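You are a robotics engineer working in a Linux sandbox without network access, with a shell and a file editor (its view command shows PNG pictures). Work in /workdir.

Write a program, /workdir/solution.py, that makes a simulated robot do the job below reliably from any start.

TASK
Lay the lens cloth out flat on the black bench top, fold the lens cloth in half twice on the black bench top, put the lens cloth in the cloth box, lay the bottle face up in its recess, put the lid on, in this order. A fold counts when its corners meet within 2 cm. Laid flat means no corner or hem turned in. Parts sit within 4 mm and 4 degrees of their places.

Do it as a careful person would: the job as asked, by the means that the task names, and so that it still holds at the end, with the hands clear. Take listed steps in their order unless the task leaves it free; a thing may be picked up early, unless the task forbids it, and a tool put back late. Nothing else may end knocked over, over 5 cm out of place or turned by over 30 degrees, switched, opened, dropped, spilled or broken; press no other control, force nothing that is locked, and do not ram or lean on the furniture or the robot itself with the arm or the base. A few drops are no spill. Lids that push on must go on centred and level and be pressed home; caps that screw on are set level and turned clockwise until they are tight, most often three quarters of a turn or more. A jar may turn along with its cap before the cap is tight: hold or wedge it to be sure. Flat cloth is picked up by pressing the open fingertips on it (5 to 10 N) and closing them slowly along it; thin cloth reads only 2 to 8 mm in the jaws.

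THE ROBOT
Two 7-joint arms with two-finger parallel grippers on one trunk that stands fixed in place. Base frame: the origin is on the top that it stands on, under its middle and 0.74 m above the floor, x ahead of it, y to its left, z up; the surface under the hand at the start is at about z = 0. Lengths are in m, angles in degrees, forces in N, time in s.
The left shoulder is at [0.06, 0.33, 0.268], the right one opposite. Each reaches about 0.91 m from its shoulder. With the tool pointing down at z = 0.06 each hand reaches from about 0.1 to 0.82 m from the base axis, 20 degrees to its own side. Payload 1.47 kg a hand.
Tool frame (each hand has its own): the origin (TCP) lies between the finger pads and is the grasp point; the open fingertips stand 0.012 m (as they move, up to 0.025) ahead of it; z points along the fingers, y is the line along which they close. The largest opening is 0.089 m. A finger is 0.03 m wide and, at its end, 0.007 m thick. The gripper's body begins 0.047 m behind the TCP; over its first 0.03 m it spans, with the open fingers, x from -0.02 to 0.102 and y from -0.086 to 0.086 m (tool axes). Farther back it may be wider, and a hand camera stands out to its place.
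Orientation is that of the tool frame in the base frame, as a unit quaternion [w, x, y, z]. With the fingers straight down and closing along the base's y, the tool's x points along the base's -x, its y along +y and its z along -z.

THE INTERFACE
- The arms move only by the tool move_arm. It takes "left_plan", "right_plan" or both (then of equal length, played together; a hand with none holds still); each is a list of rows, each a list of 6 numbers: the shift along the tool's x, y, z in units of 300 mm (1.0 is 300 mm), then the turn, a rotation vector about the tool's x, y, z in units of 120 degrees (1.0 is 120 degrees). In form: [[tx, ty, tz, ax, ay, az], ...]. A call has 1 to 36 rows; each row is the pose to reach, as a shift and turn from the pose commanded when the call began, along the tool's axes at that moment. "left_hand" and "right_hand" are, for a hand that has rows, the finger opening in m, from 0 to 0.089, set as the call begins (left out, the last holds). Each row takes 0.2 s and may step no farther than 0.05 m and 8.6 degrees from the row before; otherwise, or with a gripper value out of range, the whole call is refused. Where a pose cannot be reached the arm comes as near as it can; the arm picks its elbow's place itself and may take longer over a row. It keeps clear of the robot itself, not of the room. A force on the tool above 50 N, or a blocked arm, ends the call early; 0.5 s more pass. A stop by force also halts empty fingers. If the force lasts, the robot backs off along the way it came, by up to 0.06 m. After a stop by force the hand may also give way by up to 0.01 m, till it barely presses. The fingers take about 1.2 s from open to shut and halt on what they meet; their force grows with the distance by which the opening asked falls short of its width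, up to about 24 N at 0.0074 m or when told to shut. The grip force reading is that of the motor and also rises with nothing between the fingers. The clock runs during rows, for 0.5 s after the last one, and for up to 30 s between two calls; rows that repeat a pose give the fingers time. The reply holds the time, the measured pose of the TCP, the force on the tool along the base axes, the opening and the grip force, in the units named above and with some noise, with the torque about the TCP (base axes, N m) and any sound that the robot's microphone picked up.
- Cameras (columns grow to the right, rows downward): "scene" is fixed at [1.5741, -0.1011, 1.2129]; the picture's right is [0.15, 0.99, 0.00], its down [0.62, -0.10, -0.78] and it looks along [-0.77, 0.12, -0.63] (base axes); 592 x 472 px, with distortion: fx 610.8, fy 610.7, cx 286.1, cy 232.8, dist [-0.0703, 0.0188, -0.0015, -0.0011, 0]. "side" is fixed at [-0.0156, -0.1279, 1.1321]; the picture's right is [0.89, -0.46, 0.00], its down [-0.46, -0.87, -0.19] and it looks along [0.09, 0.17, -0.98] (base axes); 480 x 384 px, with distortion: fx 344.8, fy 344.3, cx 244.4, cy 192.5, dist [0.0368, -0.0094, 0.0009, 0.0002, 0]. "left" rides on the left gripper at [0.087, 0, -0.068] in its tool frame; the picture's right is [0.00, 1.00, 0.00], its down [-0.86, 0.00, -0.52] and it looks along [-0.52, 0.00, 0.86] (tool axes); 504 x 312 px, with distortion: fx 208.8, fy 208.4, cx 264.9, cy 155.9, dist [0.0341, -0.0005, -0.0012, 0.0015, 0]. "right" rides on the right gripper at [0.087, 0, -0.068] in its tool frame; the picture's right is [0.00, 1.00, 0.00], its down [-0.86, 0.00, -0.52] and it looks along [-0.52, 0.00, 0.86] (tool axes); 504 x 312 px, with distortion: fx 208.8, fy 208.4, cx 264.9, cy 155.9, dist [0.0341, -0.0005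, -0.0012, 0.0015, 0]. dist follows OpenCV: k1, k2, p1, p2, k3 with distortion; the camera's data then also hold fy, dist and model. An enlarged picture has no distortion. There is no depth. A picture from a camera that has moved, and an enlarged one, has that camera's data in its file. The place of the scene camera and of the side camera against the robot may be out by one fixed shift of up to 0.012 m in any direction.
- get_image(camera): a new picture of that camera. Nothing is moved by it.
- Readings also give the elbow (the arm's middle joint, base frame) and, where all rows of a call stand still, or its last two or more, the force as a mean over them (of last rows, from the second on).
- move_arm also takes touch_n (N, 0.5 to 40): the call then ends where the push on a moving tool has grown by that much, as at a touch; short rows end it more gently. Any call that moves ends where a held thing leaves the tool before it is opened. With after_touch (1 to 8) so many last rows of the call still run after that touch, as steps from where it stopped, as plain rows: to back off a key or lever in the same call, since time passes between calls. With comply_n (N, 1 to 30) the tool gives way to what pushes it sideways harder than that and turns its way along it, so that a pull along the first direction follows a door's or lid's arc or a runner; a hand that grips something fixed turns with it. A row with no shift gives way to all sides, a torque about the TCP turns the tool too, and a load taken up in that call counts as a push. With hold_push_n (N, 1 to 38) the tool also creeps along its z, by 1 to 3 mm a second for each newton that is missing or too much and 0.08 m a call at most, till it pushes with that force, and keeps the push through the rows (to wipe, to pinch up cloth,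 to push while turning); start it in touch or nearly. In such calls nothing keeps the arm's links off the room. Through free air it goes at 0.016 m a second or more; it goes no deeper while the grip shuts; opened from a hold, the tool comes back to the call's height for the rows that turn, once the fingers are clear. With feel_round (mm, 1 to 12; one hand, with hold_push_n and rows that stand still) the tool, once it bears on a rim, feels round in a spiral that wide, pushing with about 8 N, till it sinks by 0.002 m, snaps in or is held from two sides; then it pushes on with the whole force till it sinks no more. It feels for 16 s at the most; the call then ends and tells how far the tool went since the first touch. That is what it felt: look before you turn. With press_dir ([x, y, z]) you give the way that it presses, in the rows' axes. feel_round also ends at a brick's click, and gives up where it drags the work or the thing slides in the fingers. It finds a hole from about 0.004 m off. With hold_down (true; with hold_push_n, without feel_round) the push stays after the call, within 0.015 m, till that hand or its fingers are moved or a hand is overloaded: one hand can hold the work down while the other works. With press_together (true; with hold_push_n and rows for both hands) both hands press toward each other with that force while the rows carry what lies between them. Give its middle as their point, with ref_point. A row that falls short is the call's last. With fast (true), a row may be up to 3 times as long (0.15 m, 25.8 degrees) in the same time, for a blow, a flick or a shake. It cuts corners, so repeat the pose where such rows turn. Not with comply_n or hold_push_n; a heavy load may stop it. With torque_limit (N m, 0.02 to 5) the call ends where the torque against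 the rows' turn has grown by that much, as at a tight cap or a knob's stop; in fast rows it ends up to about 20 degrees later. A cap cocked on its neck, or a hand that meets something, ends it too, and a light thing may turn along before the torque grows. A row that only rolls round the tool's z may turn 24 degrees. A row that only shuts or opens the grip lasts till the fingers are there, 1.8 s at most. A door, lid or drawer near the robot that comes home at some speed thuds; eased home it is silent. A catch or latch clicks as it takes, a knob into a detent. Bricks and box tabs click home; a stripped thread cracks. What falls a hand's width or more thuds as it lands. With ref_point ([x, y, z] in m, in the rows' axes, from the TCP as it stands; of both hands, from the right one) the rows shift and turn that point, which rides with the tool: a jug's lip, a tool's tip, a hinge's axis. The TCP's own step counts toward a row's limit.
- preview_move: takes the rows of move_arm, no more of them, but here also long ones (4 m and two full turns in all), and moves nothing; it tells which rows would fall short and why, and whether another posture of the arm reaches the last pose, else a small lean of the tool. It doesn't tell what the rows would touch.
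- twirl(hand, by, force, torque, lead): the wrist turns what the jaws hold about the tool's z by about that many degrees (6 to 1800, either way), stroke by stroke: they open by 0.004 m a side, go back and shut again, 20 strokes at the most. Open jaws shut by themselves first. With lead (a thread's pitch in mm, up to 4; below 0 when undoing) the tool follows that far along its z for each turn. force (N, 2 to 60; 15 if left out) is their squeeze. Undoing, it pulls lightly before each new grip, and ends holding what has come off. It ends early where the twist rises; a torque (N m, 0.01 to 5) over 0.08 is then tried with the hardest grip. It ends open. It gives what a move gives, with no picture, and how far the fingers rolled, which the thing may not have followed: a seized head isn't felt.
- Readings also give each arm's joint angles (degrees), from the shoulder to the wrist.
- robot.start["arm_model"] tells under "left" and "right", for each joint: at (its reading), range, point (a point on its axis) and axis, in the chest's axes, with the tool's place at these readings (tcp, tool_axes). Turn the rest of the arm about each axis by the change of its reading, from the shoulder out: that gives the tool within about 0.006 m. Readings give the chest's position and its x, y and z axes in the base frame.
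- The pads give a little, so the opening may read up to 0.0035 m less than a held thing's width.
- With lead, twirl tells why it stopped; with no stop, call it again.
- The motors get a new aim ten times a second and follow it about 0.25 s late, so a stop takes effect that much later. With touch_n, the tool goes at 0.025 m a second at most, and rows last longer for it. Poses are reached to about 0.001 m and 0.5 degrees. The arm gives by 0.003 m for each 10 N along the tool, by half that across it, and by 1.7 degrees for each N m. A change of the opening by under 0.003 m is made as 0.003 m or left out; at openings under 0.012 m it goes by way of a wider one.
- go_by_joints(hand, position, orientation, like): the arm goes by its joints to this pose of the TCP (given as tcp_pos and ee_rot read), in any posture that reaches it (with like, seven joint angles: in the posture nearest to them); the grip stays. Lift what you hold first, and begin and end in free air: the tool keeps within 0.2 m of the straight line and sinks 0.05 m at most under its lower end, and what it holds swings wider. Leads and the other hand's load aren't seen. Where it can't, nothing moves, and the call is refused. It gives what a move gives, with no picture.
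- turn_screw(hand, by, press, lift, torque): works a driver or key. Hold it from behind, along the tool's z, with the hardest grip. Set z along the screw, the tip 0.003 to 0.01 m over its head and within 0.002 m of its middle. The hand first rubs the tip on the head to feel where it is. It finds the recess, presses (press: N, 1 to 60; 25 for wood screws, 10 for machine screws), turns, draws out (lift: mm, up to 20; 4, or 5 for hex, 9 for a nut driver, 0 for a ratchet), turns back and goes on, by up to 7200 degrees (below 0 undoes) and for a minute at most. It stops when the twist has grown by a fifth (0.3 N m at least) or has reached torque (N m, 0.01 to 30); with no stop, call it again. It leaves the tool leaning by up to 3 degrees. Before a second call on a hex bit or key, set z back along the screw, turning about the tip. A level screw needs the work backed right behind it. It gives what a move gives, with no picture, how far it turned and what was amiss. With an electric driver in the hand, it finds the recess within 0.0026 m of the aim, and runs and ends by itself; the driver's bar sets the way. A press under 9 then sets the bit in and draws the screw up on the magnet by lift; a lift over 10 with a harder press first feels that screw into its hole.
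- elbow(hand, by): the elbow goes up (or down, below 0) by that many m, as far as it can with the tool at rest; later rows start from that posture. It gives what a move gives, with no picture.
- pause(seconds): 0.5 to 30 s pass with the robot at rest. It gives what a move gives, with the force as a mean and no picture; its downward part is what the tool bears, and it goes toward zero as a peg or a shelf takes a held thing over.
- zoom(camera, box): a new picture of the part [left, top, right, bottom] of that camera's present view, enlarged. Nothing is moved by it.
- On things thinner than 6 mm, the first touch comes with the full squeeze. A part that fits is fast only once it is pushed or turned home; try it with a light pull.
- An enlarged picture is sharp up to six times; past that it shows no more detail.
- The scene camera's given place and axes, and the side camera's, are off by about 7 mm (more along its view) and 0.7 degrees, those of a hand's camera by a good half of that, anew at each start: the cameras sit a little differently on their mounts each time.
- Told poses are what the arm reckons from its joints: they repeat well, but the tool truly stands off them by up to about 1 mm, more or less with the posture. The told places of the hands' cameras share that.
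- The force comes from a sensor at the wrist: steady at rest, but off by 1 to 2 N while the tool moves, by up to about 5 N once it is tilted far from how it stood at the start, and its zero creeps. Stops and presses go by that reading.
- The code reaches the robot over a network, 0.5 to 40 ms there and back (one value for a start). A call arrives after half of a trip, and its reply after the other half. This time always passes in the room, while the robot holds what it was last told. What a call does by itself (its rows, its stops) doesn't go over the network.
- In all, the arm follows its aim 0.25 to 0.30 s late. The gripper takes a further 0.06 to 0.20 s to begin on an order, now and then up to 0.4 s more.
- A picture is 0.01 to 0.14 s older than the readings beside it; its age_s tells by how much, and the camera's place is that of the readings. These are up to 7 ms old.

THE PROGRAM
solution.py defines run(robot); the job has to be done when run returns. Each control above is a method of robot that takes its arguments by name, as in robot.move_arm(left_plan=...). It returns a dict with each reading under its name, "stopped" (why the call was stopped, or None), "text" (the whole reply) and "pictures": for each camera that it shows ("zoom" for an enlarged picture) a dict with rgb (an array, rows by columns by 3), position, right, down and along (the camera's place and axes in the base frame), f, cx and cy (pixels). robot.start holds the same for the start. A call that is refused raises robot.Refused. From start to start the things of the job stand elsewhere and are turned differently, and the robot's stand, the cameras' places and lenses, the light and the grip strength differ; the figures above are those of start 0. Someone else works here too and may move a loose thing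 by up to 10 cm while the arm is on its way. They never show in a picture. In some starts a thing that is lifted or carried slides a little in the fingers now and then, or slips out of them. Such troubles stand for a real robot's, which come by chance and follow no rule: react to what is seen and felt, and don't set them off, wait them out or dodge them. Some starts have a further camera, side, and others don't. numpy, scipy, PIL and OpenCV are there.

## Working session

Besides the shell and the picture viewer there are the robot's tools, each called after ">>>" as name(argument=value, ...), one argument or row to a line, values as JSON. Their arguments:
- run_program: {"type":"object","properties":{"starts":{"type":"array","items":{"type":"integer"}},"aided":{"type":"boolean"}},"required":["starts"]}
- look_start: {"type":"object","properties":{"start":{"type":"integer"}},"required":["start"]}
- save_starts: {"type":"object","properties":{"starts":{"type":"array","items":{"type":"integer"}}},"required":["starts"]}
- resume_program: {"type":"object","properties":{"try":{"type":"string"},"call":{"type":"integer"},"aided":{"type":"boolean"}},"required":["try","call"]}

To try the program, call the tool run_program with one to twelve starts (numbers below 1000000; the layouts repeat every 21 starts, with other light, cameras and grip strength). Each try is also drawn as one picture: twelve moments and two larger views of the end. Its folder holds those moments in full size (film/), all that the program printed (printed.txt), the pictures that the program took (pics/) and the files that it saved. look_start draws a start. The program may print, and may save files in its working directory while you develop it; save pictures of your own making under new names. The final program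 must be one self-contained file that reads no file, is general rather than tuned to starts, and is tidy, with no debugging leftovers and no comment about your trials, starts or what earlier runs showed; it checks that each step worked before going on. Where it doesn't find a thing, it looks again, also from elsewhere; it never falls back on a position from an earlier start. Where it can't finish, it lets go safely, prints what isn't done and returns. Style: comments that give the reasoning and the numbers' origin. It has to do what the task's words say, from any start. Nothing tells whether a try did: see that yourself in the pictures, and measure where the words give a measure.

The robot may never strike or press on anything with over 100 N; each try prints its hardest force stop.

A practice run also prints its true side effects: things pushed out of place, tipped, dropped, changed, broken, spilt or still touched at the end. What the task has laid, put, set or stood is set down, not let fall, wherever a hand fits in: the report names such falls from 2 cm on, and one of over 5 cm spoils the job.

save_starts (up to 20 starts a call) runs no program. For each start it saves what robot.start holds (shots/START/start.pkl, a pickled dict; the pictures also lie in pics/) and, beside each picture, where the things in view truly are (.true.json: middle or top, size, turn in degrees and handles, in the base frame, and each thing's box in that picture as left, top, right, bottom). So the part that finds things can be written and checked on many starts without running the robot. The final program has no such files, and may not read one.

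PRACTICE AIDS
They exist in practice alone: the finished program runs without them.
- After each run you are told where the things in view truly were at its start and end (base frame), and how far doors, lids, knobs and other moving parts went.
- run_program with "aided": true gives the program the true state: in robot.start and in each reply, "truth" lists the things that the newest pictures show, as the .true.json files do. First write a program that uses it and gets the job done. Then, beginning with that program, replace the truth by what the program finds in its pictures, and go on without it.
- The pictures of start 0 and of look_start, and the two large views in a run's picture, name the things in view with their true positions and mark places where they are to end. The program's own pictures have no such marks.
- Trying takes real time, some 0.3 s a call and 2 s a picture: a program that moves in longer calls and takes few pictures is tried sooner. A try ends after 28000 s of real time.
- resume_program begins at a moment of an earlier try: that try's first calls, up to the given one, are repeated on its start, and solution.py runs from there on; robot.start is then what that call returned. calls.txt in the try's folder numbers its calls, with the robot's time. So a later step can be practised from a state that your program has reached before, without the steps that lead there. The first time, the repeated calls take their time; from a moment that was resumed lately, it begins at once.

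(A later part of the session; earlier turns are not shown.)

```bash
cd /workdir && cat src/30_sight.py src/40_cloth.py
```

```text
# -------------------------------------------------------------------- sight
# The colour tests compare channels with each other, so they hold in any light.
def is_yellow(r, g, b):
    return (np.minimum(r, g) - b > 0.3 * np.maximum(r, g) + 6) & (g > 0.68 * r) & (g < 1.25 * r)


def is_blue(r, g, b):
    return (b - r > 0.24 * b + 5) & (b > 1.02 * g) & (g > r)


def is_green(r, g, b):
    return (g - r > 0.14 * g + 6) & (g > 1.03 * b)


class View:
    """An undistorted picture and the place it was taken from."""

    def __init__(self, picture, cast=1.0):
        self.rgb = cv2.GaussianBlur((picture["rgb"] / cast).astype(np.float32), (0, 0), 0.8)
        self.position = np.array(picture["position"])
        self.axes = np.array([picture["right"], picture["down"], picture["along"]])
        self.f, self.middle = picture["f"], np.array([picture["cx"], picture["cy"]])
        # where a thing's outline is not its own: along the frame, and at the fingers
        self.blind = np.ones(self.rgb.shape[:2], np.uint8)
        self.blind[3:-3, 3:-3] = 0
        self.doubt = 0.0  # by how much the camera may be off along its view

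    def remounted(self, error):
        """This view with the camera shifted and turned (m, rad, along its own axes)."""
        view = copy.copy(self)
        view.position = self.position + error[:3] @ self.axes
        view.axes = Rot.from_rotvec(error[3:]).as_matrix().T @ self.axes
        return view

    def pixels(self, points):
        rays = (np.asarray(points) - self.position) @ self.axes.T
        return self.middle + self.f * rays[..., :2] / np.maximum(rays[..., 2:], 1e-3)

    def on_plane(self, pixels, z):
        rays = np.c_[(pixels - self.middle) / self.f, np.ones(len(pixels))] @ self.axes
        return self.position[:2] + rays[:, :2] * (z - self.position[2]) / np.minimum(rays[:, 2:], -0.05)

    def colours(self, pixels):
        pixels = pixels.astype(np.float32)
        return cv2.remap(self.rgb, pixels[..., 0], pixels[..., 1], cv2.INTER_LINEAR, borderMode=cv2.BORDER_REPLICATE)

    def sample(self, frame, along, across, z):
        """The colours, as (r, g, b), on a grid of points given in a thing's frame."""
        u, v = np.meshgrid(along, across, indexing="ij")
        xy = frame[:2] + u[..., None] * towards(frame[2]) + v[..., None] * towards(frame[2] + 90)
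        return np.moveaxis(self.colours(self.pixels(np.dstack([xy, np.full(u.shape, z)]))), 2, 0)

    def patches(self, colour, z, least):
        """The patches of that colour with at least that area at the height z, largest first, as
        (area, outline in pixels, which of these pixels are truly the patch's edge)."""
        mask = colour(*np.moveaxis(self.rgb, 2, 0)).astype(np.uint8)
        found = []
        for contour in cv2.findContours(mask, cv2.RETR_EXTERNAL, cv2.CHAIN_APPROX_NONE)[0]:
            edge = contour[:, 0]
            area = cv2.contourArea(self.on_plane(edge, z).astype(np.float32))
            if area >= least and len(edge) >= 12:
                found.append((area, self._sharpened(edge), self.blind[edge[:, 1], edge[:, 0]] == 0))
        return sorted(found, key=lambda patch: -patch[0])

    def _sharpened(self, edge):
        """Moves each pixel of an outline across it, to where the colour changes fastest."""
        normals = (np.roll(edge, -3, axis=0) - np.roll(edge, 3, axis=0))[:, ::-1] * [1, -1]
        normals = normals / np.maximum(np.linalg.norm(normals, axis=1, keepdims=True), 1)
        steps = np.arange(-3, 3.1, 0.5)
        profiles = self.colours(edge[:, None] + steps[:, None] * normals[:, None])
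        weights = np.sum(np.diff(profiles, axis=1) ** 2, axis=2) ** 2 + 1e-6
        return edge + normals * (weights @ (steps[1:] - 0.25) / weights.sum(axis=1))[:, None]


class Thing:
    """A rigid thing. It is found by a coloured part that is an upright rectangular block.
    A frame is (x, y, yaw), with yaw along the length."""
    name = colour = length = width = bottom = top = None
    size = None      # length, width and height of the whole thing
    rounding = 0.0
    close_up = 0.35  # the camera's height for a measurement

    def misses(self, view, edge, frame, lift=0.0):
        """By how much the rays through these edge pixels miss the block's outline."""
        return np.min([outside(view.on_plane(edge, z + lift), frame, self.length, self.width, self.rounding)
                       for z in np.linspace(self.bottom, self.top, 3)], axis=0)

    def _fit(self, view, edge, lift):
        middle, _, yaw = cv2.minAreaRect(view.on_plane(edge, self.top + lift).astype(np.float32))

        def costs(x):
            nearer = view.remounted(np.r_[0, 0, x[3] * view.doubt, 0, 0, 0])
            return np.r_[self.misses(nearer, edge, x[:3], lift), 0.001 * x[3]]

        fits = []
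        for turn in (0, 90):
            x = np.r_[middle, yaw + turn, 0]
            for scale in (0.05 * self.width, 0.015 * self.width):
                fit = least_squares(costs, x, loss="cauchy", f_scale=scale, x_scale=[0.001, 0.001, 0.5, 0.1],
                                    bounds=([-np.inf] * 3 + [-1], [np.inf] * 3 + [1]))
                x = fit.x
            fits.append(fit)
        return min(fits, key=lambda f: f.cost)

    def spot(self, view, lift=0.0):
        """The thing's frame and its edge pixels, or None if the view does not show it. It
        stands that much above the bench."""
        full = self.length * self.width
        for area, edge, true in view.patches(self.colour, self.top + lift, 0.35 * full):
            # a block's outline is convex: dents in it come from glare, or from things in front
            hull = cv2.convexHull(edge.astype(np.float32))
            true = true & [cv2.pointPolygonTest(hull, tuple(pixel), True) < 3 for pixel in edge]
            if area < 2 * full and true.mean() > 0.3:
                edge = edge[true][::1 + true.sum() // 300]
                fit = self._fit(view, edge, lift)
                if np.mean(np.abs(fit.fun) < 0.04 * self.width + 0.002) > 0.65:
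                    frame = self.recognise(view, fit.x[:3], lift)
                    if frame is not None:
                        return frame, edge
        return None

    def recognise(self, view, block, lift):
        """The thing's frame, given its block's, or None if that block is something else."""
        raise NotImplementedError


# The kit's sizes are as measured on it.
class Box(Thing):
    """Its yaw points from the bottle's end, which holds dark foam, to the cloth's end."""
    name, colour = "box", staticmethod(is_blue)
    length, width, bottom, top, rounding = 0.28, 0.21, 0.0, 0.05, 0.005
    size = (0.28, 0.21, 0.05)

    def recognise(self, view, block, lift):
        for frame in (block, block + [0, 0, 180]):
            r, g, b = view.sample(frame, np.linspace(-0.11, -0.08, 5), [-0.08, -0.07, 0.07, 0.08], 0.02)
            if np.mean(~is_blue(r, g, b) & ~is_yellow(r, g, b)) > 0.5:
                return np.r_[frame[:2], wrap(frame[2])]
        return None


class Lid(Thing):
    """A plate on a low lip, with a dark knob in its middle."""
    name, colour = "lid", staticmethod(is_blue)
    length, width, bottom, top = 0.284, 0.214, 0.008, 0.012
    size = (0.284, 0.214, 0.012)
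    # It is held by the knob: that is so thick, the fingertips stay so high, and the hand may be so turned.
    thickness, tips_at, turns = 0.034, 0.015, (0, 90, 180, 270)

    def recognise(self, view, block, lift):
        knob = is_blue(*view.sample(block, [-0.004, 0.004], [-0.004, 0.004], 0.034 + lift))
        plate = is_blue(*view.sample(block, [-0.1, -0.08, 0.08, 0.1], [-0.07, 0.07], self.top + lift))
        return block if knob.mean() < 0.5 and plate.mean() > 0.7 else None


class Bottle(Thing):
    """Found by its green label. Its yaw points to the cap."""
    name, colour = "bottle", staticmethod(is_green)
    length, width, bottom, top = 0.050, 0.022, 0.028, 0.028
    size = (0.108, 0.034, 0.028)
    thickness, tips_at, turns = 0.034, 0.010, (0, 180)
    close_up = 0.24
    label_offset = 0.016  # from the label's middle to the bottle's

    def recognise(self, view, block, lift):
        z = self.top + lift
        rim = view.sample(block, [-0.031, 0.031], [-0.006, 0.006], z)
        if np.median(rim[0]) < 1.3 * view.sample(block, [-0.022, 0.022], [-0.009, 0.009], z)[0].mean():
            return None  # no white body round it

        def cap_ahead(frame):
            # The label reads towards the cap, and its lower line is the longer one. Also the
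            # cap is darker than the bench.
            ends = np.r_[np.linspace(-0.02, -0.013, 8), np.linspace(0.013, 0.02, 8)]
            line = view.sample(frame, ends, np.linspace(-0.006, -0.002, 5), z)[0].mean()
            cap = view.sample(frame, np.linspace(0.048, 0.064, 5), np.linspace(-0.008, 0.008, 5), 0.02 + lift).mean()
            return np.log(line + 1) - 0.3 * np.log(cap + 1)

        frame = max((block, block + [0, 0, 180]), key=cap_ahead)
        return np.r_[frame[:2] + self.label_offset * towards(frame[2]), wrap(frame[2])]


BOX, LID, BOTTLE = Box(), Lid(), Bottle()
# Where the hands look when they search; each view shows some 0.3 m round its place.
SEARCH = {"left": [(0.3, 0.36), (0.3, 0.05), (0.25, 0.58), (0.15, 0.1)],
          "right": [(0.3, -0.36), (0.17, -0.13), (0.17, -0.54), (0.35, 0.0)]}


class Eyes:
    """Takes pictures with the hands' cameras and corrects for how these truly sit."""

    def __init__(self, arms):
        self.arms = arms
        self.lens = {h: arms.robot.get_image(camera=h)["pictures"][h] for h in HANDS}
        self.cast = {h: self._cast(self.lens[h]["rgb"]) for h in HANDS}
        self.error = {h: np.zeros(6) for h in HANDS}

    @staticmethod
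    def _cast(rgb):
        """The camera's colour cast, from the bench top, which is the commonest dark grey."""
        pixels = rgb.reshape(-1, 3).astype(float)
        light = pixels.max(axis=1)
        grey = np.median(pixels[(light > 35) & (light < 130) & (np.ptp(pixels, axis=1) < 0.25 * light)], axis=0)
        return grey / grey.mean() * [1.015, 1, 0.985]  # the bench itself is slightly bluish

    def snap(self, hand, point=None, radius=None):
        """A picture, enlarged to the ball of that radius round the point if one is given."""
        lens = self.lens[hand]
        size = np.array(lens["rgb"].shape[1::-1])
        tcp, rot = self.arms.frame(hand)
        box = np.r_[0, 0, size]
        if point is not None:
            ray = CAMERA_AXES @ (rot.inv().apply(point - tcp) - CAMERA)
            middle = np.clip([lens["cx"], lens["cy"]] + lens["f"] * ray[:2] / ray[2], 0, size)
            half = max(lens["f"] * radius / ray[2], 20)
            box = np.r_[np.maximum(middle - half, 0), np.minimum(middle + half, size)]
        picture = self.arms.robot.zoom(camera=hand, box=[int(v) for v in box])["pictures"]["zoom"]
        view = View(picture, self.cast[hand]).remounted(self.error[hand])
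        view.doubt = 0.0 if self.error[hand].any() else 0.025
        gap = self.arms.opening(hand) / 2
        tip = 0.028 - 0.28 * gap  # the fingers draw back as they open
        for side in (-1, 1):
            corners = [[x, side * (gap + y), z] for x in (-0.019, 0.019)
                       for y, z in ((-0.004, tip), (0.012, tip), (-0.004, -0.04), (0.04, -0.04))]
            hull = cv2.convexHull(view.pixels(tcp + rot.apply(corners)).astype(np.int32))
            cv2.fillConvexPoly(view.blind, hull, 1)
        return view

    def look(self, hand, xy, height, radius=None, yaw=None):
        """Brings the hand's camera over xy and takes a picture."""
        arms = self.arms
        yaws = arms.arm[hand].heading(xy) + np.array([0, -45, 45, -90, 90]) if yaw is None else [yaw]
        q = arms.view_pose(hand, xy, height, yaws)
        if dist(arms.at(hand), q) > 0.01:
            arms.hop(hand, q)
        if arms.opening(hand) < 0.085:
            arms.grip([hand], 0.089)
        return self.snap(hand, None if radius is None else np.r_[xy, 0], radius)

    def find(self, hand, thing, guess=None, lift=0.0):
        """The thing's frame, measured from close by. Where it is not at the guess, the hand
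        looks over its part of the bench from several places."""
        for place in [None] + SEARCH[hand]:
            try:
                if place is not None:
                    seen = thing.spot(self.look(hand, np.array(place), 0.42, 0.3), lift)
                    guess = None if seen is None else seen[0]
                for _ in range(3 if guess is not None else 0):
                    seen = thing.spot(self.look(hand, guess[:2], thing.close_up + lift, 0.55 * thing.length + 0.06), lift)
                    if seen is None:
                        break
                    if dist(seen[0][:2], guess[:2]) < 0.03:
                        return seen[0]
                    guess = seen[0]
            except Trouble as trouble:
                print(f"looking for the {thing.name}: {trouble}")
        raise Trouble(f"the {thing.name} is not to be seen")

    def calibrate(self, hand, thing, frame):
        """Each camera sits some 4 mm and half a degree off its told place. A thing of known size,
        seen from three sides, shows by how much: only the true mount makes the views agree."""
        heading = np.clip(self.arms.arm[hand].heading(frame), -30, 30)
        self.error[hand] = np.zeros(6)
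        sights = []
        for turn, height in ((-75, 0.35), (0, 0.30), (75, 0.35)):
            view = self.look(hand, frame[:2], height, 0.21, heading + turn)
            seen = thing.spot(view)
            if seen is None:
                raise Trouble(f"the {thing.name} was not seen from all sides")
            sights.append((view, seen[1]))

        def misses(x):
            return np.concatenate([thing.misses(view.remounted(x[:6]), edge, x[6:]) for view, edge in sights])

        def costs(x, scale):
            # stray pixels saturate; all edges together count as 30 readings good to 0.5 mm
            edges = scale * np.arctan(misses(x) / scale)
            return np.r_[edges / 0.0005 * np.sqrt(30 / len(edges)), x[:3] / [0.004, 0.004, 0.008], x[3:6] / np.radians(0.4)]

        x = np.r_[np.zeros(6), frame]
        for scale in (0.015, 0.004, 0.001):
            x = least_squares(costs, x, args=(scale,), x_scale=[.001] * 3 + [.003] * 3 + [.001, .001, .5]).x
        if np.mean(np.abs(misses(x)) < 0.002) < 0.8:
            raise Trouble(f"the views of the {thing.name} disagree")
        self.error[hand] = x[:6]
        return x[6:]


# -------------------------------------------------------------------- cloth
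CLOTH = 0.315  # the length of a hem


class Outline:
    """The cloth's outline on the bench, anticlockwise, with a point for each millimetre.
    Folds inside it hardly show, so all judgements go by the outline alone."""

    def __init__(self, view, z=0.002):
        patches = view.patches(is_yellow, z, 0.0006)
        if not patches:
            raise Trouble("the cloth is not in view")
        self.area, edge, true = patches[0]
        ring = view.on_plane(edge, z)
        if cv2.contourArea(ring.astype(np.float32), True) < 0:
            ring, true = ring[::-1], true[::-1]
        ring = gaussian_filter1d(ring, 1, axis=0, mode="wrap")
        way = np.r_[0, np.cumsum(np.linalg.norm(np.roll(ring, -1, axis=0) - ring, axis=1))][:-1]
        marks = np.arange(0, way[-1], 0.001)
        self.points = np.c_[np.interp(marks, way, ring[:, 0]), np.interp(marks, way, ring[:, 1])]
        self.true = np.interp(marks, way, true) > 0.5
        self.middle = (self.points.min(axis=0) + self.points.max(axis=0)) / 2
        self.share = self.area / CLOTH ** 2

    def bends(self, reach=25):
        """For each point the inner angle and its bisector, judged over so many mm to each side."""
        back, on = (np.roll(self.points, k, axis=0) - self.points for k in (reach, -reach))
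        onward = np.degrees(np.arctan2(on[:, 1], on[:, 0]))
        angles = (np.degrees(np.arctan2(back[:, 1], back[:, 0])) - onward) % 360
        return angles, wrap(onward + angles / 2)

    def tip(self, index):
        angles, inward = self.bends()
        return Tip(self.points[index], inward[index], angles[index])

    def farthest(self, direction, near):
        """The tip that reaches farthest that way within 4 cm of near; on a plain edge, the nearest point."""
        away = np.linalg.norm(self.points - near, axis=1)
        return self.tip(int(np.argmax(self.points @ towards(direction) - 0.25 * away - (away > 0.04) - ~self.true)))

    def tips(self, widest=135):
        """The outline's tips, in order."""
        angles = self.bends()[0]
        sharpest = minimum_filter1d(angles, 61, mode="wrap")
        return [self.tip(i) for i in np.flatnonzero((angles == sharpest) & (angles < widest) & self.true)]

    def fit(self, length, width):
        """The frame of the rectangle of that size that fits best, how far the outline strays from
        it, and how far the rectangle's corners lie from the outline."""
        middle, (a, b), yaw = cv2.minAreaRect(self.points.astype(np.float32))
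        fit = least_squares(lambda f: outside(self.points[self.true][::3], f, length, width),
                            np.r_[middle, yaw + 90 * (a < b)], loss="soft_l1", f_scale=0.003, x_scale=[.001, .001, .5])
        gaps = [np.linalg.norm(self.points - corner, axis=1).min() for corner in corners_of(fit.x, length, width)]
        return fit.x, np.abs(fit.fun).max(), np.array(gaps)


Tip = namedtuple("Tip", "xy inward angle")
```

```bash
cd /workdir && cat src/50_rigid.py src/60_job.py
```

```text
# ------------------------------------------------------------- rigid things
BOX_FLOOR = 0.004
LID_SEAT = 0.042   # the lid rises by this from the bench to its seat: the box's height less its lip
RECESS = -0.100    # the places of the bottle's recess and of the cloth's compartment along the box
COMPARTMENT = 0.038


class Porter:
    """Finds and carries the box's lid and the bottle."""

    def __init__(self, arms, eyes):
        self.arms, self.eyes = arms, eyes
        self.things = arms.things

    def locate(self, thing, hand):
        """Measures where the thing now stands. If that hand does not find it, the other one searches."""
        guess = self.things.get(thing)
        for searcher in (hand, other(hand)):
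            self.arms.park(other(searcher))
            try:
                self.things[thing] = self.eyes.find(searcher, thing, guess)
                return self.things[thing]
            except Trouble as trouble:
                print(f"{searcher} hand: {trouble}")
        raise Trouble(f"the {thing.name} was not found")

    def grips(self, hand, thing, frame, goal, lift=0.0, floor=0.0):
        """The poses for taking the thing at its frame and for putting it down at the goal, either way
        round, or None. They lean as little as will do, and only about the line of closing, so that
        the pads stay flat on the thing. Leaning away from the camera lets that see what is held."""
        for lean in sorted(range(-42, 22, 3), key=lambda degrees: max(-degrees, 3 * degrees)):
            pairs = []
            for turn in thing.turns:
                q = pose(frame[:2], 0, frame[2] + turn, lean * towards(frame[2] + turn))
                q[2] = touch_height(q, thing.thickness) + thing.tips_at
                pairs += [[raised(q, q[2] + lift), raised(moved(q, frame, goal + [0, 0, flip]), q[2] + floor)] for flip in (0, 180)]
            for pair in pairs:
                for q in pair:
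                    q[3] = self.arms.arm[hand].yaw_near(q, q[3])
            for first, last in sorted(pairs, key=lambda p: 2 * abs(p[1][3] - p[0][3]) + abs(p[0][3] - self.arms.arm[hand].heading(frame))):
                if all(self.arms.suits(hand, raised(q, q[2] + up)) for q in (first, last) for up in (0, 0.06)):
                    return first, last
        return None

    def pick_up(self, hand, thing, q, spare):
        """Closes the fingers on the thing, coming down with that much to spare between them."""
        arms = self.arms
        arms.hop(hand, arms.arm[hand].eased(raised(q, 0.12)))
        arms.grip([hand], thing.thickness + spare)
        arms.move({hand: raised(q, max(q[2] + 0.03, 0.08))}, exact=True)
        if arms.move({hand: q}, exact=True, touch_n=6):
            raise Trouble(f"the fingers met something above the {thing.name}")
        arms.grip([hand], 0.0)
        self._check_grip(hand, thing)

    def _check_grip(self, hand, thing):
        if abs(self.arms.opening(hand) - thing.thickness) > 0.004:
            raise Slip(f"the {thing.name} is not in the fingers")

    def swing(self, hand, thing, goal):
        """Takes the held thing to the goal pose, at that pose's height. Beside the arm's column it goes
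        round that, and it is turned mostly where it is the farthest from it."""
        arm = self.arms.arm[hand]
        pivot = np.r_[arm.shoulder[:2], 0]

        def to_front(q):
            excess = arm.heading(q) - np.clip(arm.heading(q), -45, 45)
            return [moved(q, pivot, pivot - [0, 0, turn]) for turn in np.linspace(0, excess, 1 + int(abs(excess) / 10 + 0.99))]

        out, back = to_front(raised(self.arms.at(hand), goal[2])), to_front(goal)[::-1]
        first, last = out[-1], back[0]
        turn = arm.yaw_near(last, last[3]) - first[3]
        for t in np.linspace(0, 1, 3 + int(abs(turn) / 12))[1:-1]:
            share = t ** 2 if arm.radius(last) > arm.radius(first) else 1 - (1 - t) ** 2
            out.append(moved(first, np.r_[first[:2], 0], np.r_[first[:2] + t * (last - first)[:2], turn * share]))
        self.arms.move({hand: out + back}, step=0.03, exact=thing is LID)
        self.arms.move({hand: goal}, exact=True)
        self._check_grip(hand, thing)

    def lower(self, hand, q):
        """Lowers the held thing until it stands. Returns how far above q that is."""
        self.arms.move({hand: raised(q, q[2] - 0.006)}, exact=True, touch_n=5)
        return self.arms.at(hand)[2] - q[2]

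    def release(self, hand, thing, spare=0.012):
        self.arms.grip([hand], thing.thickness + spare)
        self.arms.move({hand: raised(self.arms.at(hand), 0.135)})

    def shift(self, thing, goals):
        """Has the right hand put the thing on the bench, at the first of the goals that it can reach."""
        self.locate(thing, "right")
        self.arms.park("left")
        frame = self.things.pop(thing)
        try:
            for goal in goals:
                poses = self.grips("right", thing, frame, goal)
                if poses is not None:
                    break
            else:
                raise Trouble(f"the {thing.name} is out of the right hand's reach")
            first, last = poses
            self.pick_up("right", thing, first, 0.03)
            self.swing("right", thing, raised(last, last[2] + 0.045))
            self.arms.move({"right": raised(last, last[2] + 0.01)}, exact=True)
            self.lower("right", last)
            self.release("right", thing)
            frame = goal
        finally:
            self.things[thing] = frame


# ---------------------------------------------------------------------- job
EMPTY = 0.001      # shut jaws read less than this only with nothing between them

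# How far inside a tip the fingers close, and from what opening. A small bite gets a single
# layer most often, a larger one holds more surely.
BITES = ((0.016, 0.04), (0.022, 0.05), (0.025, 0.07), (0.035, 0.06))


class Job:
    def __init__(self, robot):
        self.arms = Arms(robot)
        self.eyes = Eyes(self.arms)
        self.porter = Porter(self.arms, self.eyes)
        self.things = self.arms.things
        self.place = None

    # ------------------------------------------------------------ getting ready
    def survey(self):
        arms, eyes = self.arms, self.eyes
        for hand, thing in (("left", BOX), ("right", LID)):
            self.park()
            self.things[thing] = eyes.calibrate(hand, thing, eyes.find(hand, thing))
        self.porter.locate(BOTTLE, "right")
        # The flat cloth goes at the bench's front edge, clear of the box, and as nearly between
        # the shoulders as that allows, because both hands must work close to them.
        box_edge = corners_of(self.things[BOX], *BOX.size[:2])[:, 1].min()
        self.place = np.array([BENCH_FRONT - CLOTH / 2 - 0.01, min(0.04, box_edge - CLOTH / 2 - 0.04)])

    def make_room(self):
        """Moves the bottle and the lid out of the cloth's way, if they are in it."""
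        zone = (np.r_[self.place + [0.02, 0], 0], (CLOTH + 0.11, CLOTH + 0.14))
        lid_aside = np.array([0.385, self.place[1] - 0.345, 0])
        lid_goes = apart(self.things[LID], LID.size, *zone) < 0
        taken = [zone] + [(lid_aside, np.add(LID.size, 0.02))] * int(lid_goes)
        bottle = self.things[BOTTLE]
        if any(apart(bottle, BOTTLE.size, *area) < 0 for area in taken):
            # The room that is left lies round the right column; the bench ends 0.955 right of the box.
            arm, taken = self.arms.arm["right"], taken + [(self.things[LID], LID.size)]
            spots = [np.r_[arm.shoulder[:2] + radius * towards(heading), heading + askew] for radius in (0.16, 0.19, 0.22)
                     for heading in range(-90, 91, 10) for askew in (0, bottle[2] - arm.heading(bottle))]
            spots = [spot for spot in spots if spot[1] > self.things[BOX][1] - 0.88
                     and all(apart(spot, BOTTLE.size, *area) > 0.01 for area in taken)]
            self.porter.shift(BOTTLE, sorted(spots, key=lambda spot: dist(spot[:2], bottle[:2])))
        if lid_goes:
            self.porter.shift(LID, [lid_aside])

    # ------------------------------------------------------------ handling cloth
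    def holds(self, *hands):
        return all(EMPTY < self.arms.opening(h) < 0.012 for h in hands)

    def see_cloth(self, hand, xy=None, height=0.44):
        """The outline of the whole cloth, seen from above."""
        for place in [self.place if xy is None else xy] + SEARCH[hand]:
            try:
                for _ in range(3):
                    outline = Outline(self.eyes.look(hand, np.array(place), height, 0.25, 0))
                    if outline.true.mean() > 0.97 or dist(outline.middle, place) < 0.03:
                        return outline
                    place = outline.middle
            except Trouble as trouble:
                print(f"looking for the cloth: {trouble}")
        raise Trouble("the cloth is not to be seen")

    def _closing_yaw(self, hand, xy, inward):
        """Closing along inward, with the cloth towards the other hand's side if the wrist allows."""
        yaw = inward + 90 * SIDE[hand]
        return yaw if abs(wrap(yaw - self.arms.arm[hand].heading(xy))) < 125 else yaw + 180

    def pinch(self, spots, opening):
        """Presses the open fingertips on the cloth ({hand: (xy, yaw)}), closes them slowly, and lifts
        a little. Returns whether all hands hold."""
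        arms = self.arms
        poses = {h: arms.grasp_pose(h, xy, TIPS_DOWN, yaw) for h, (xy, yaw) in spots.items()}
        hands = list(poses)
        arms.move({h: [raised(q, 0.09), raised(q, 0.04)] for h, q in poses.items()}, grip=opening)
        arms.move({h: raised(q, 0.02) for h, q in poses.items()}, exact=True, touch_n=4)
        arms.grip(hands, opening, rest=2, hold_push_n=8)
        for narrower in (0.03, 0.014, 0.0):
            self._squeeze(hands, narrower, hold_push_n=8)
        # A finger that drags on the bare bench spends part of the squeeze; a second try gets it all.
        weak = [h for h in hands if arms.now[h + "_grip_force"] < 12 and self.holds(h)]
        if weak:
            self._squeeze(weak, 0.009)
            self._squeeze(weak, 0.0)
        try:
            arms.rise(hands, 0.05)
        except Slip:
            return False
        return self.holds(*hands)

    def _squeeze(self, hands, opening, **options):
        try:
            self.arms.grip(hands, opening, **options)
        except Slip:  # cloth that bunches up between the fingers is taken for a loss
            self.arms.grip(hands, opening, **options)

    def take(self, hand, tip, bites=BITES):
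        """Pinches the cloth at that tip. Returns the tip as it was last seen."""
        for bite, opening in bites:
            yaw = self._closing_yaw(hand, tip.xy, tip.inward)
            closer = Outline(self.eyes.look(hand, tip.xy, 0.21, 0.09, yaw)).farthest(tip.inward + 180, tip.xy)
            if dist(closer.xy, tip.xy) > 0.041:
                raise Trouble("the cloth has moved")
            tip = closer
            xy = tip.xy + bite * towards(tip.inward)
            if self.pinch({hand: (xy, self._closing_yaw(hand, xy, tip.inward))}, opening):
                return tip
            self.let_go(hand)
        raise Trouble("the cloth could not be pinched")

    def let_go(self, *hands):
        self.arms.grip(hands, 0.04)
        self.arms.rise(hands, 0.12, fast=True)

    def wipe_off(self, ways, length=0.045):
        """Lets go and strokes the pinched fold out, each hand along its bearing."""
        arms = self.arms
        arms.grip(list(ways), 0.03)
        strokes = {}
        for h in ways:
            stroke = [arms.arm[h].eased(shifted(arms.at(h), t * towards(ways[h]))) for t in np.linspace(0, length, 4)]
            strokes[h] = [raised(q, touch_height(q, 0.03) + 0.003) for q in stroke]
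        arms.move(strokes)
        arms.rise(list(ways), 0.12, fast=True)

    def stretch(self, pair, first, last):
        """Parts the hands (pair(half span) gives their poses) until the cloth pulls, which it does all at
        once. Returns half the span at which it was last slack."""
        arms = self.arms
        forces = []
        for half in np.arange(first, last, 0.005):
            poses = pair(half)
            arms.move(poses, rest=2)
            between = unit(poses["left"][:3] - poses["right"][:3])
            forces.append(np.subtract(arms.now["right_mean force"], arms.now["left_mean force"]) @ between / 2)
            if forces[-1] - forces[0] > 0.9:
                break
        if not self.holds(*HANDS):
            raise Slip("the cloth has slipped")
        return half - 0.005

    # ------------------------------------------------------------ laying it flat
    def pinchable(self, hand, xy):
        """Whether that hand can get its fingers down there, clear of the other things."""
        if xy[0] > BENCH_FRONT or self.arms.arm[other(hand)].radius(xy) < 0.22:
            return False
        if any(outside(xy[None], frame, *thing.size[:2])[0] < 0.038 for thing, frame in self.things.items()):
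            return False
        return 0.17 < self.arms.arm[hand].radius(xy) < 0.70 and np.hypot(*xy) > 0.14

    def first_hold(self, outline, preferred):
        """Takes the cloth by its most outstanding tip. Returns the hand that has it."""
        choices = [(dist(tip.xy, outline.middle) - 0.001 * tip.angle - 0.1 * abs(self.arms.arm[h].radius(tip.xy) - 0.4)
                    + 0.05 * (h == preferred), h, tip)
                   for tip in outline.tips(170) for h in HANDS if self.pinchable(h, tip.xy + 0.02 * towards(tip.inward))]
        for _, hand, tip in sorted(choices, key=lambda choice: -choice[0]):
            try:
                self.arms.park(other(hand))
                self.take(hand, tip)
                return hand
            except Trouble as trouble:
                print(f"taking the cloth: {trouble}")
                self.recover()
        raise Trouble("no tip of the cloth is in reach")

    def trail(self, hand):
        """Lets the cloth hang from the hand and trails it down on the bench, so that what hung lowest,
        which is a corner, becomes its tail. Returns the outline and the tail's index in it."""
        arms, y, side = self.arms, self.place[1], SIDE[hand]
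        way = [pose((0.37, y + side * out), z) for out, z in ((-0.14, 0.47), (0.08, 0.32), (0.24, 0.17), (0.34, 0.095))]
        arms.move({hand: [raised(arms.at(hand), 0.12), raised(way[0], 0.25)]})
        arms.move({hand: way[0]}, step=0.016, rest=3)  # slowly, or it leaves the bench swinging
        arms.move({hand: way[1:]})
        if not self.holds(hand):
            raise Slip("the cloth has slipped")
        outline = Outline(self.eyes.look(other(hand), np.array([0.36, y - side * 0.03]), 0.38, 0.25, 0))
        return outline, int(np.argmax(np.linalg.norm(outline.points - arms.at(hand)[:2], axis=1)))

    def unfurl(self, outline):
        """From any state to one with a free hem. One hand gets a corner, the other a point on a hem near
        the opposite corner. The cloth hangs folded along the line between them; as that misses the
        diagonal, the larger part juts out with two neighbouring corners when it is laid down."""
        arms = self.arms
        keeper = "right" if self.place[1] > -0.04 else "left"  # it will end the farther from its column
        hand = self.first_hold(outline, other(keeper))
        for trails in range(4):
            outline, tail = self.trail(hand)
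            axis = outline.points[tail] - arms.at(hand)[:2]
            print("trail", hand, round(np.linalg.norm(axis), 3))
            # only from a corner does the cloth trail much longer than a hem
            if hand == keeper and (np.linalg.norm(axis) > 0.35 or trails > 1):
                break
            self.take(other(hand), outline.tip(tail))
            self.let_go(hand)
            arms.park(hand)
            hand = other(hand)
        beside = (tail + np.r_[-80:-55, 55:80]) % len(outline.points)
        sideways = np.abs((outline.points[beside] - outline.points[tail]) @ left_of(unit(axis)))
        self.take(other(hand), outline.tip(beside[np.argmax(sideways)]), bites=BITES[1:])
        apex = 35 * SIDE[hand]
        middle = self.place - [0.055, 0.03 * (hand == "left")]

        def pair(half, ahead=0.22, z=0.32):
            return {h: pose(middle + ahead * towards(apex) + half * towards(apex + 90 * SIDE[h]), z, apex) for h in HANDS}

        arms.move({h: [raised(arms.at(h), 0.14), pair(0.13)[h]] for h in HANDS})
        half = self.stretch(pair, 0.13, 0.21)
        print("diagonal", round(2 * half, 3))
        arms.move({h: [pair(half, ahead, z)[h] for ahead, z in ((0.25, 0.29), (0.19, 0.24), (0.02, 0.07), (0, 0.04))] for h in HANDS})
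        self.let_go(*HANDS)

    def open_hem(self, outline):
        """The best hem to lift the cloth by, as ({hand: corner}, which way to lay it), or None.
        The cloth keeps the same face up, or its corners would be left turned over: so it is
        laid towards the robot (-1) or away from it (1) as it lies beyond the hem or before it."""
        choices = []
        for left, right in permutations(outline.tips(130), 2):
            ahead = wrap(bearing(left.xy - right.xy) - 90)
            corners = {"left": left, "right": right}
            if not (0.25 < dist(left.xy, right.xy) < 0.335 and abs(ahead) < 115
                    and all(self.pinchable(h, tip.xy + 0.02 * towards(tip.inward)) for h, tip in corners.items())):
                continue
            for way in (1, -1):
                askew = [abs(wrap(tip.inward - ahead + SIDE[h] * (90 + 45 * way))) for h, tip in corners.items()]
                blunt = [abs(tip.angle - 90) for tip in corners.values()]
                cramped = [max(0, 0.22 - self.arms.arm[h].radius(tip.xy)) for h, tip in corners.items()]
                if max(askew) < 32 and max(blunt) < 40 and (way == 1 or abs(ahead) < 50):
                    choices.append((sum(blunt) + 0.3 * sum(askew) + 0.1 * abs(ahead) + 400 * sum(cramped), corners, way))
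        return min(choices, key=lambda choice: choice[0])[1:] if choices else None

    def spread(self, corners, way):
        """Lifts the cloth by two corners so that it hangs open, and lays it down."""
        arms = self.arms
        yaws = {}
        arms.park(*HANDS)
        for hand in sorted(HANDS, key=lambda h: arms.arm[h].radius(corners[h].xy)):
            inward = self.take(hand, corners[hand]).inward
            yaws[hand] = arms.at(hand)[3] + wrap(-SIDE[hand] * (90 + 45 * way) - inward)
        x, y = self.place

        def pair(half, ahead=0.05, z=0.345):
            # close to the shoulders the wrists lean forward, side by side
            lean = np.clip((0.06 - ahead) * 700 * z, 0, 42)
            return {h: pose((x + ahead, y + half * SIDE[h]), z, yaws[h], (lean, 0)) for h in HANDS}

        # the hem swings round its middle, so that the hands keep their distance
        askew = bearing(arms.at("left")[:2] - arms.at("right")[:2]) - 90
        halfway = {h: (raised(arms.at(h), 0.09) + pair(0.12, 0.04, 0.2)[h]) / 2 for h in HANDS}
        middle = (halfway["left"][:2] + halfway["right"][:2]) / 2
        arms.move({h: [raised(arms.at(h), 0.09), np.r_[middle + 0.13 * towards(askew / 2 + 90 * SIDE[h]), halfway[h][2:]],
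                       pair(0.12, 0.04, 0.2)[h], pair(0.115)[h]] for h in HANDS})
        half = self.stretch(pair, 0.115, 0.155)
        print("hem", round(2 * half, 3))
        # The lower hem touches down at the square's other side. From there the hands come down at
        # 45 degrees, so the cloth is laid without sliding, and at the end they draw it just taut.
        course = [(-0.175, 0.335), (-0.15, 0.305), (0.105, 0.05), (0.13, 0.032)]
        arms.move({h: pair(half, way * course[0][0], course[0][1])[h] for h in HANDS}, rest=2)
        arms.move({h: [pair(half, way * ahead, z)[h] for ahead, z in course[1:]] for h in HANDS}, step=0.035)
        self.wipe_off({h: SIDE[h] * (90 - 45 * way) for h in HANDS}, 0.035)

    def recover(self):
        """Sets down whatever cloth the hands hold, and clears them away."""
        arms = self.arms
        holding = [h for h in HANDS if arms.opening(h) < 0.012]
        if holding and max(arms.at(h)[2] for h in holding) > 0.07:
            arms.rise(holding, 0.12)
            arms.move({h: [pose(self.place + [0, 0.12 * SIDE[h]], z) for z in (max(arms.at(h)[2], 0.12), 0.06)] for h in holding})
        if holding:
            arms.grip(holding, 0.04)
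        arms.rise(HANDS, 0.12)
        self.park()

    def park(self):
        try:
            self.arms.park("right", "left")
        except Trouble:
            self.arms.park("left", "right")

    def flatten(self):
        """Works until the cloth lies flat. Returns its frame."""
        spreads = 0
        for _ in range(5):
            try:
                self.arms.park("left")
                outline = self.see_cloth("right")
                frame, stray, gaps = outline.fit(CLOTH, CLOTH)
                print(f"share {outline.share:.2f} stray {stray:.3f} {(gaps*1000).round()}")
                if stray < 0.008 and gaps.max() < 0.010:
                    return frame
                hem = self.open_hem(outline) if outline.share > 0.45 and spreads < 3 else None
                if hem:
                    spreads += 1
                    self.spread(*hem)
                else:
                    spreads = 0
                    self.unfurl(outline)
            except Trouble as trouble:
                print(f"laying the cloth flat: {trouble}")
                self.recover()
        raise Trouble("the cloth would not lie flat")
```

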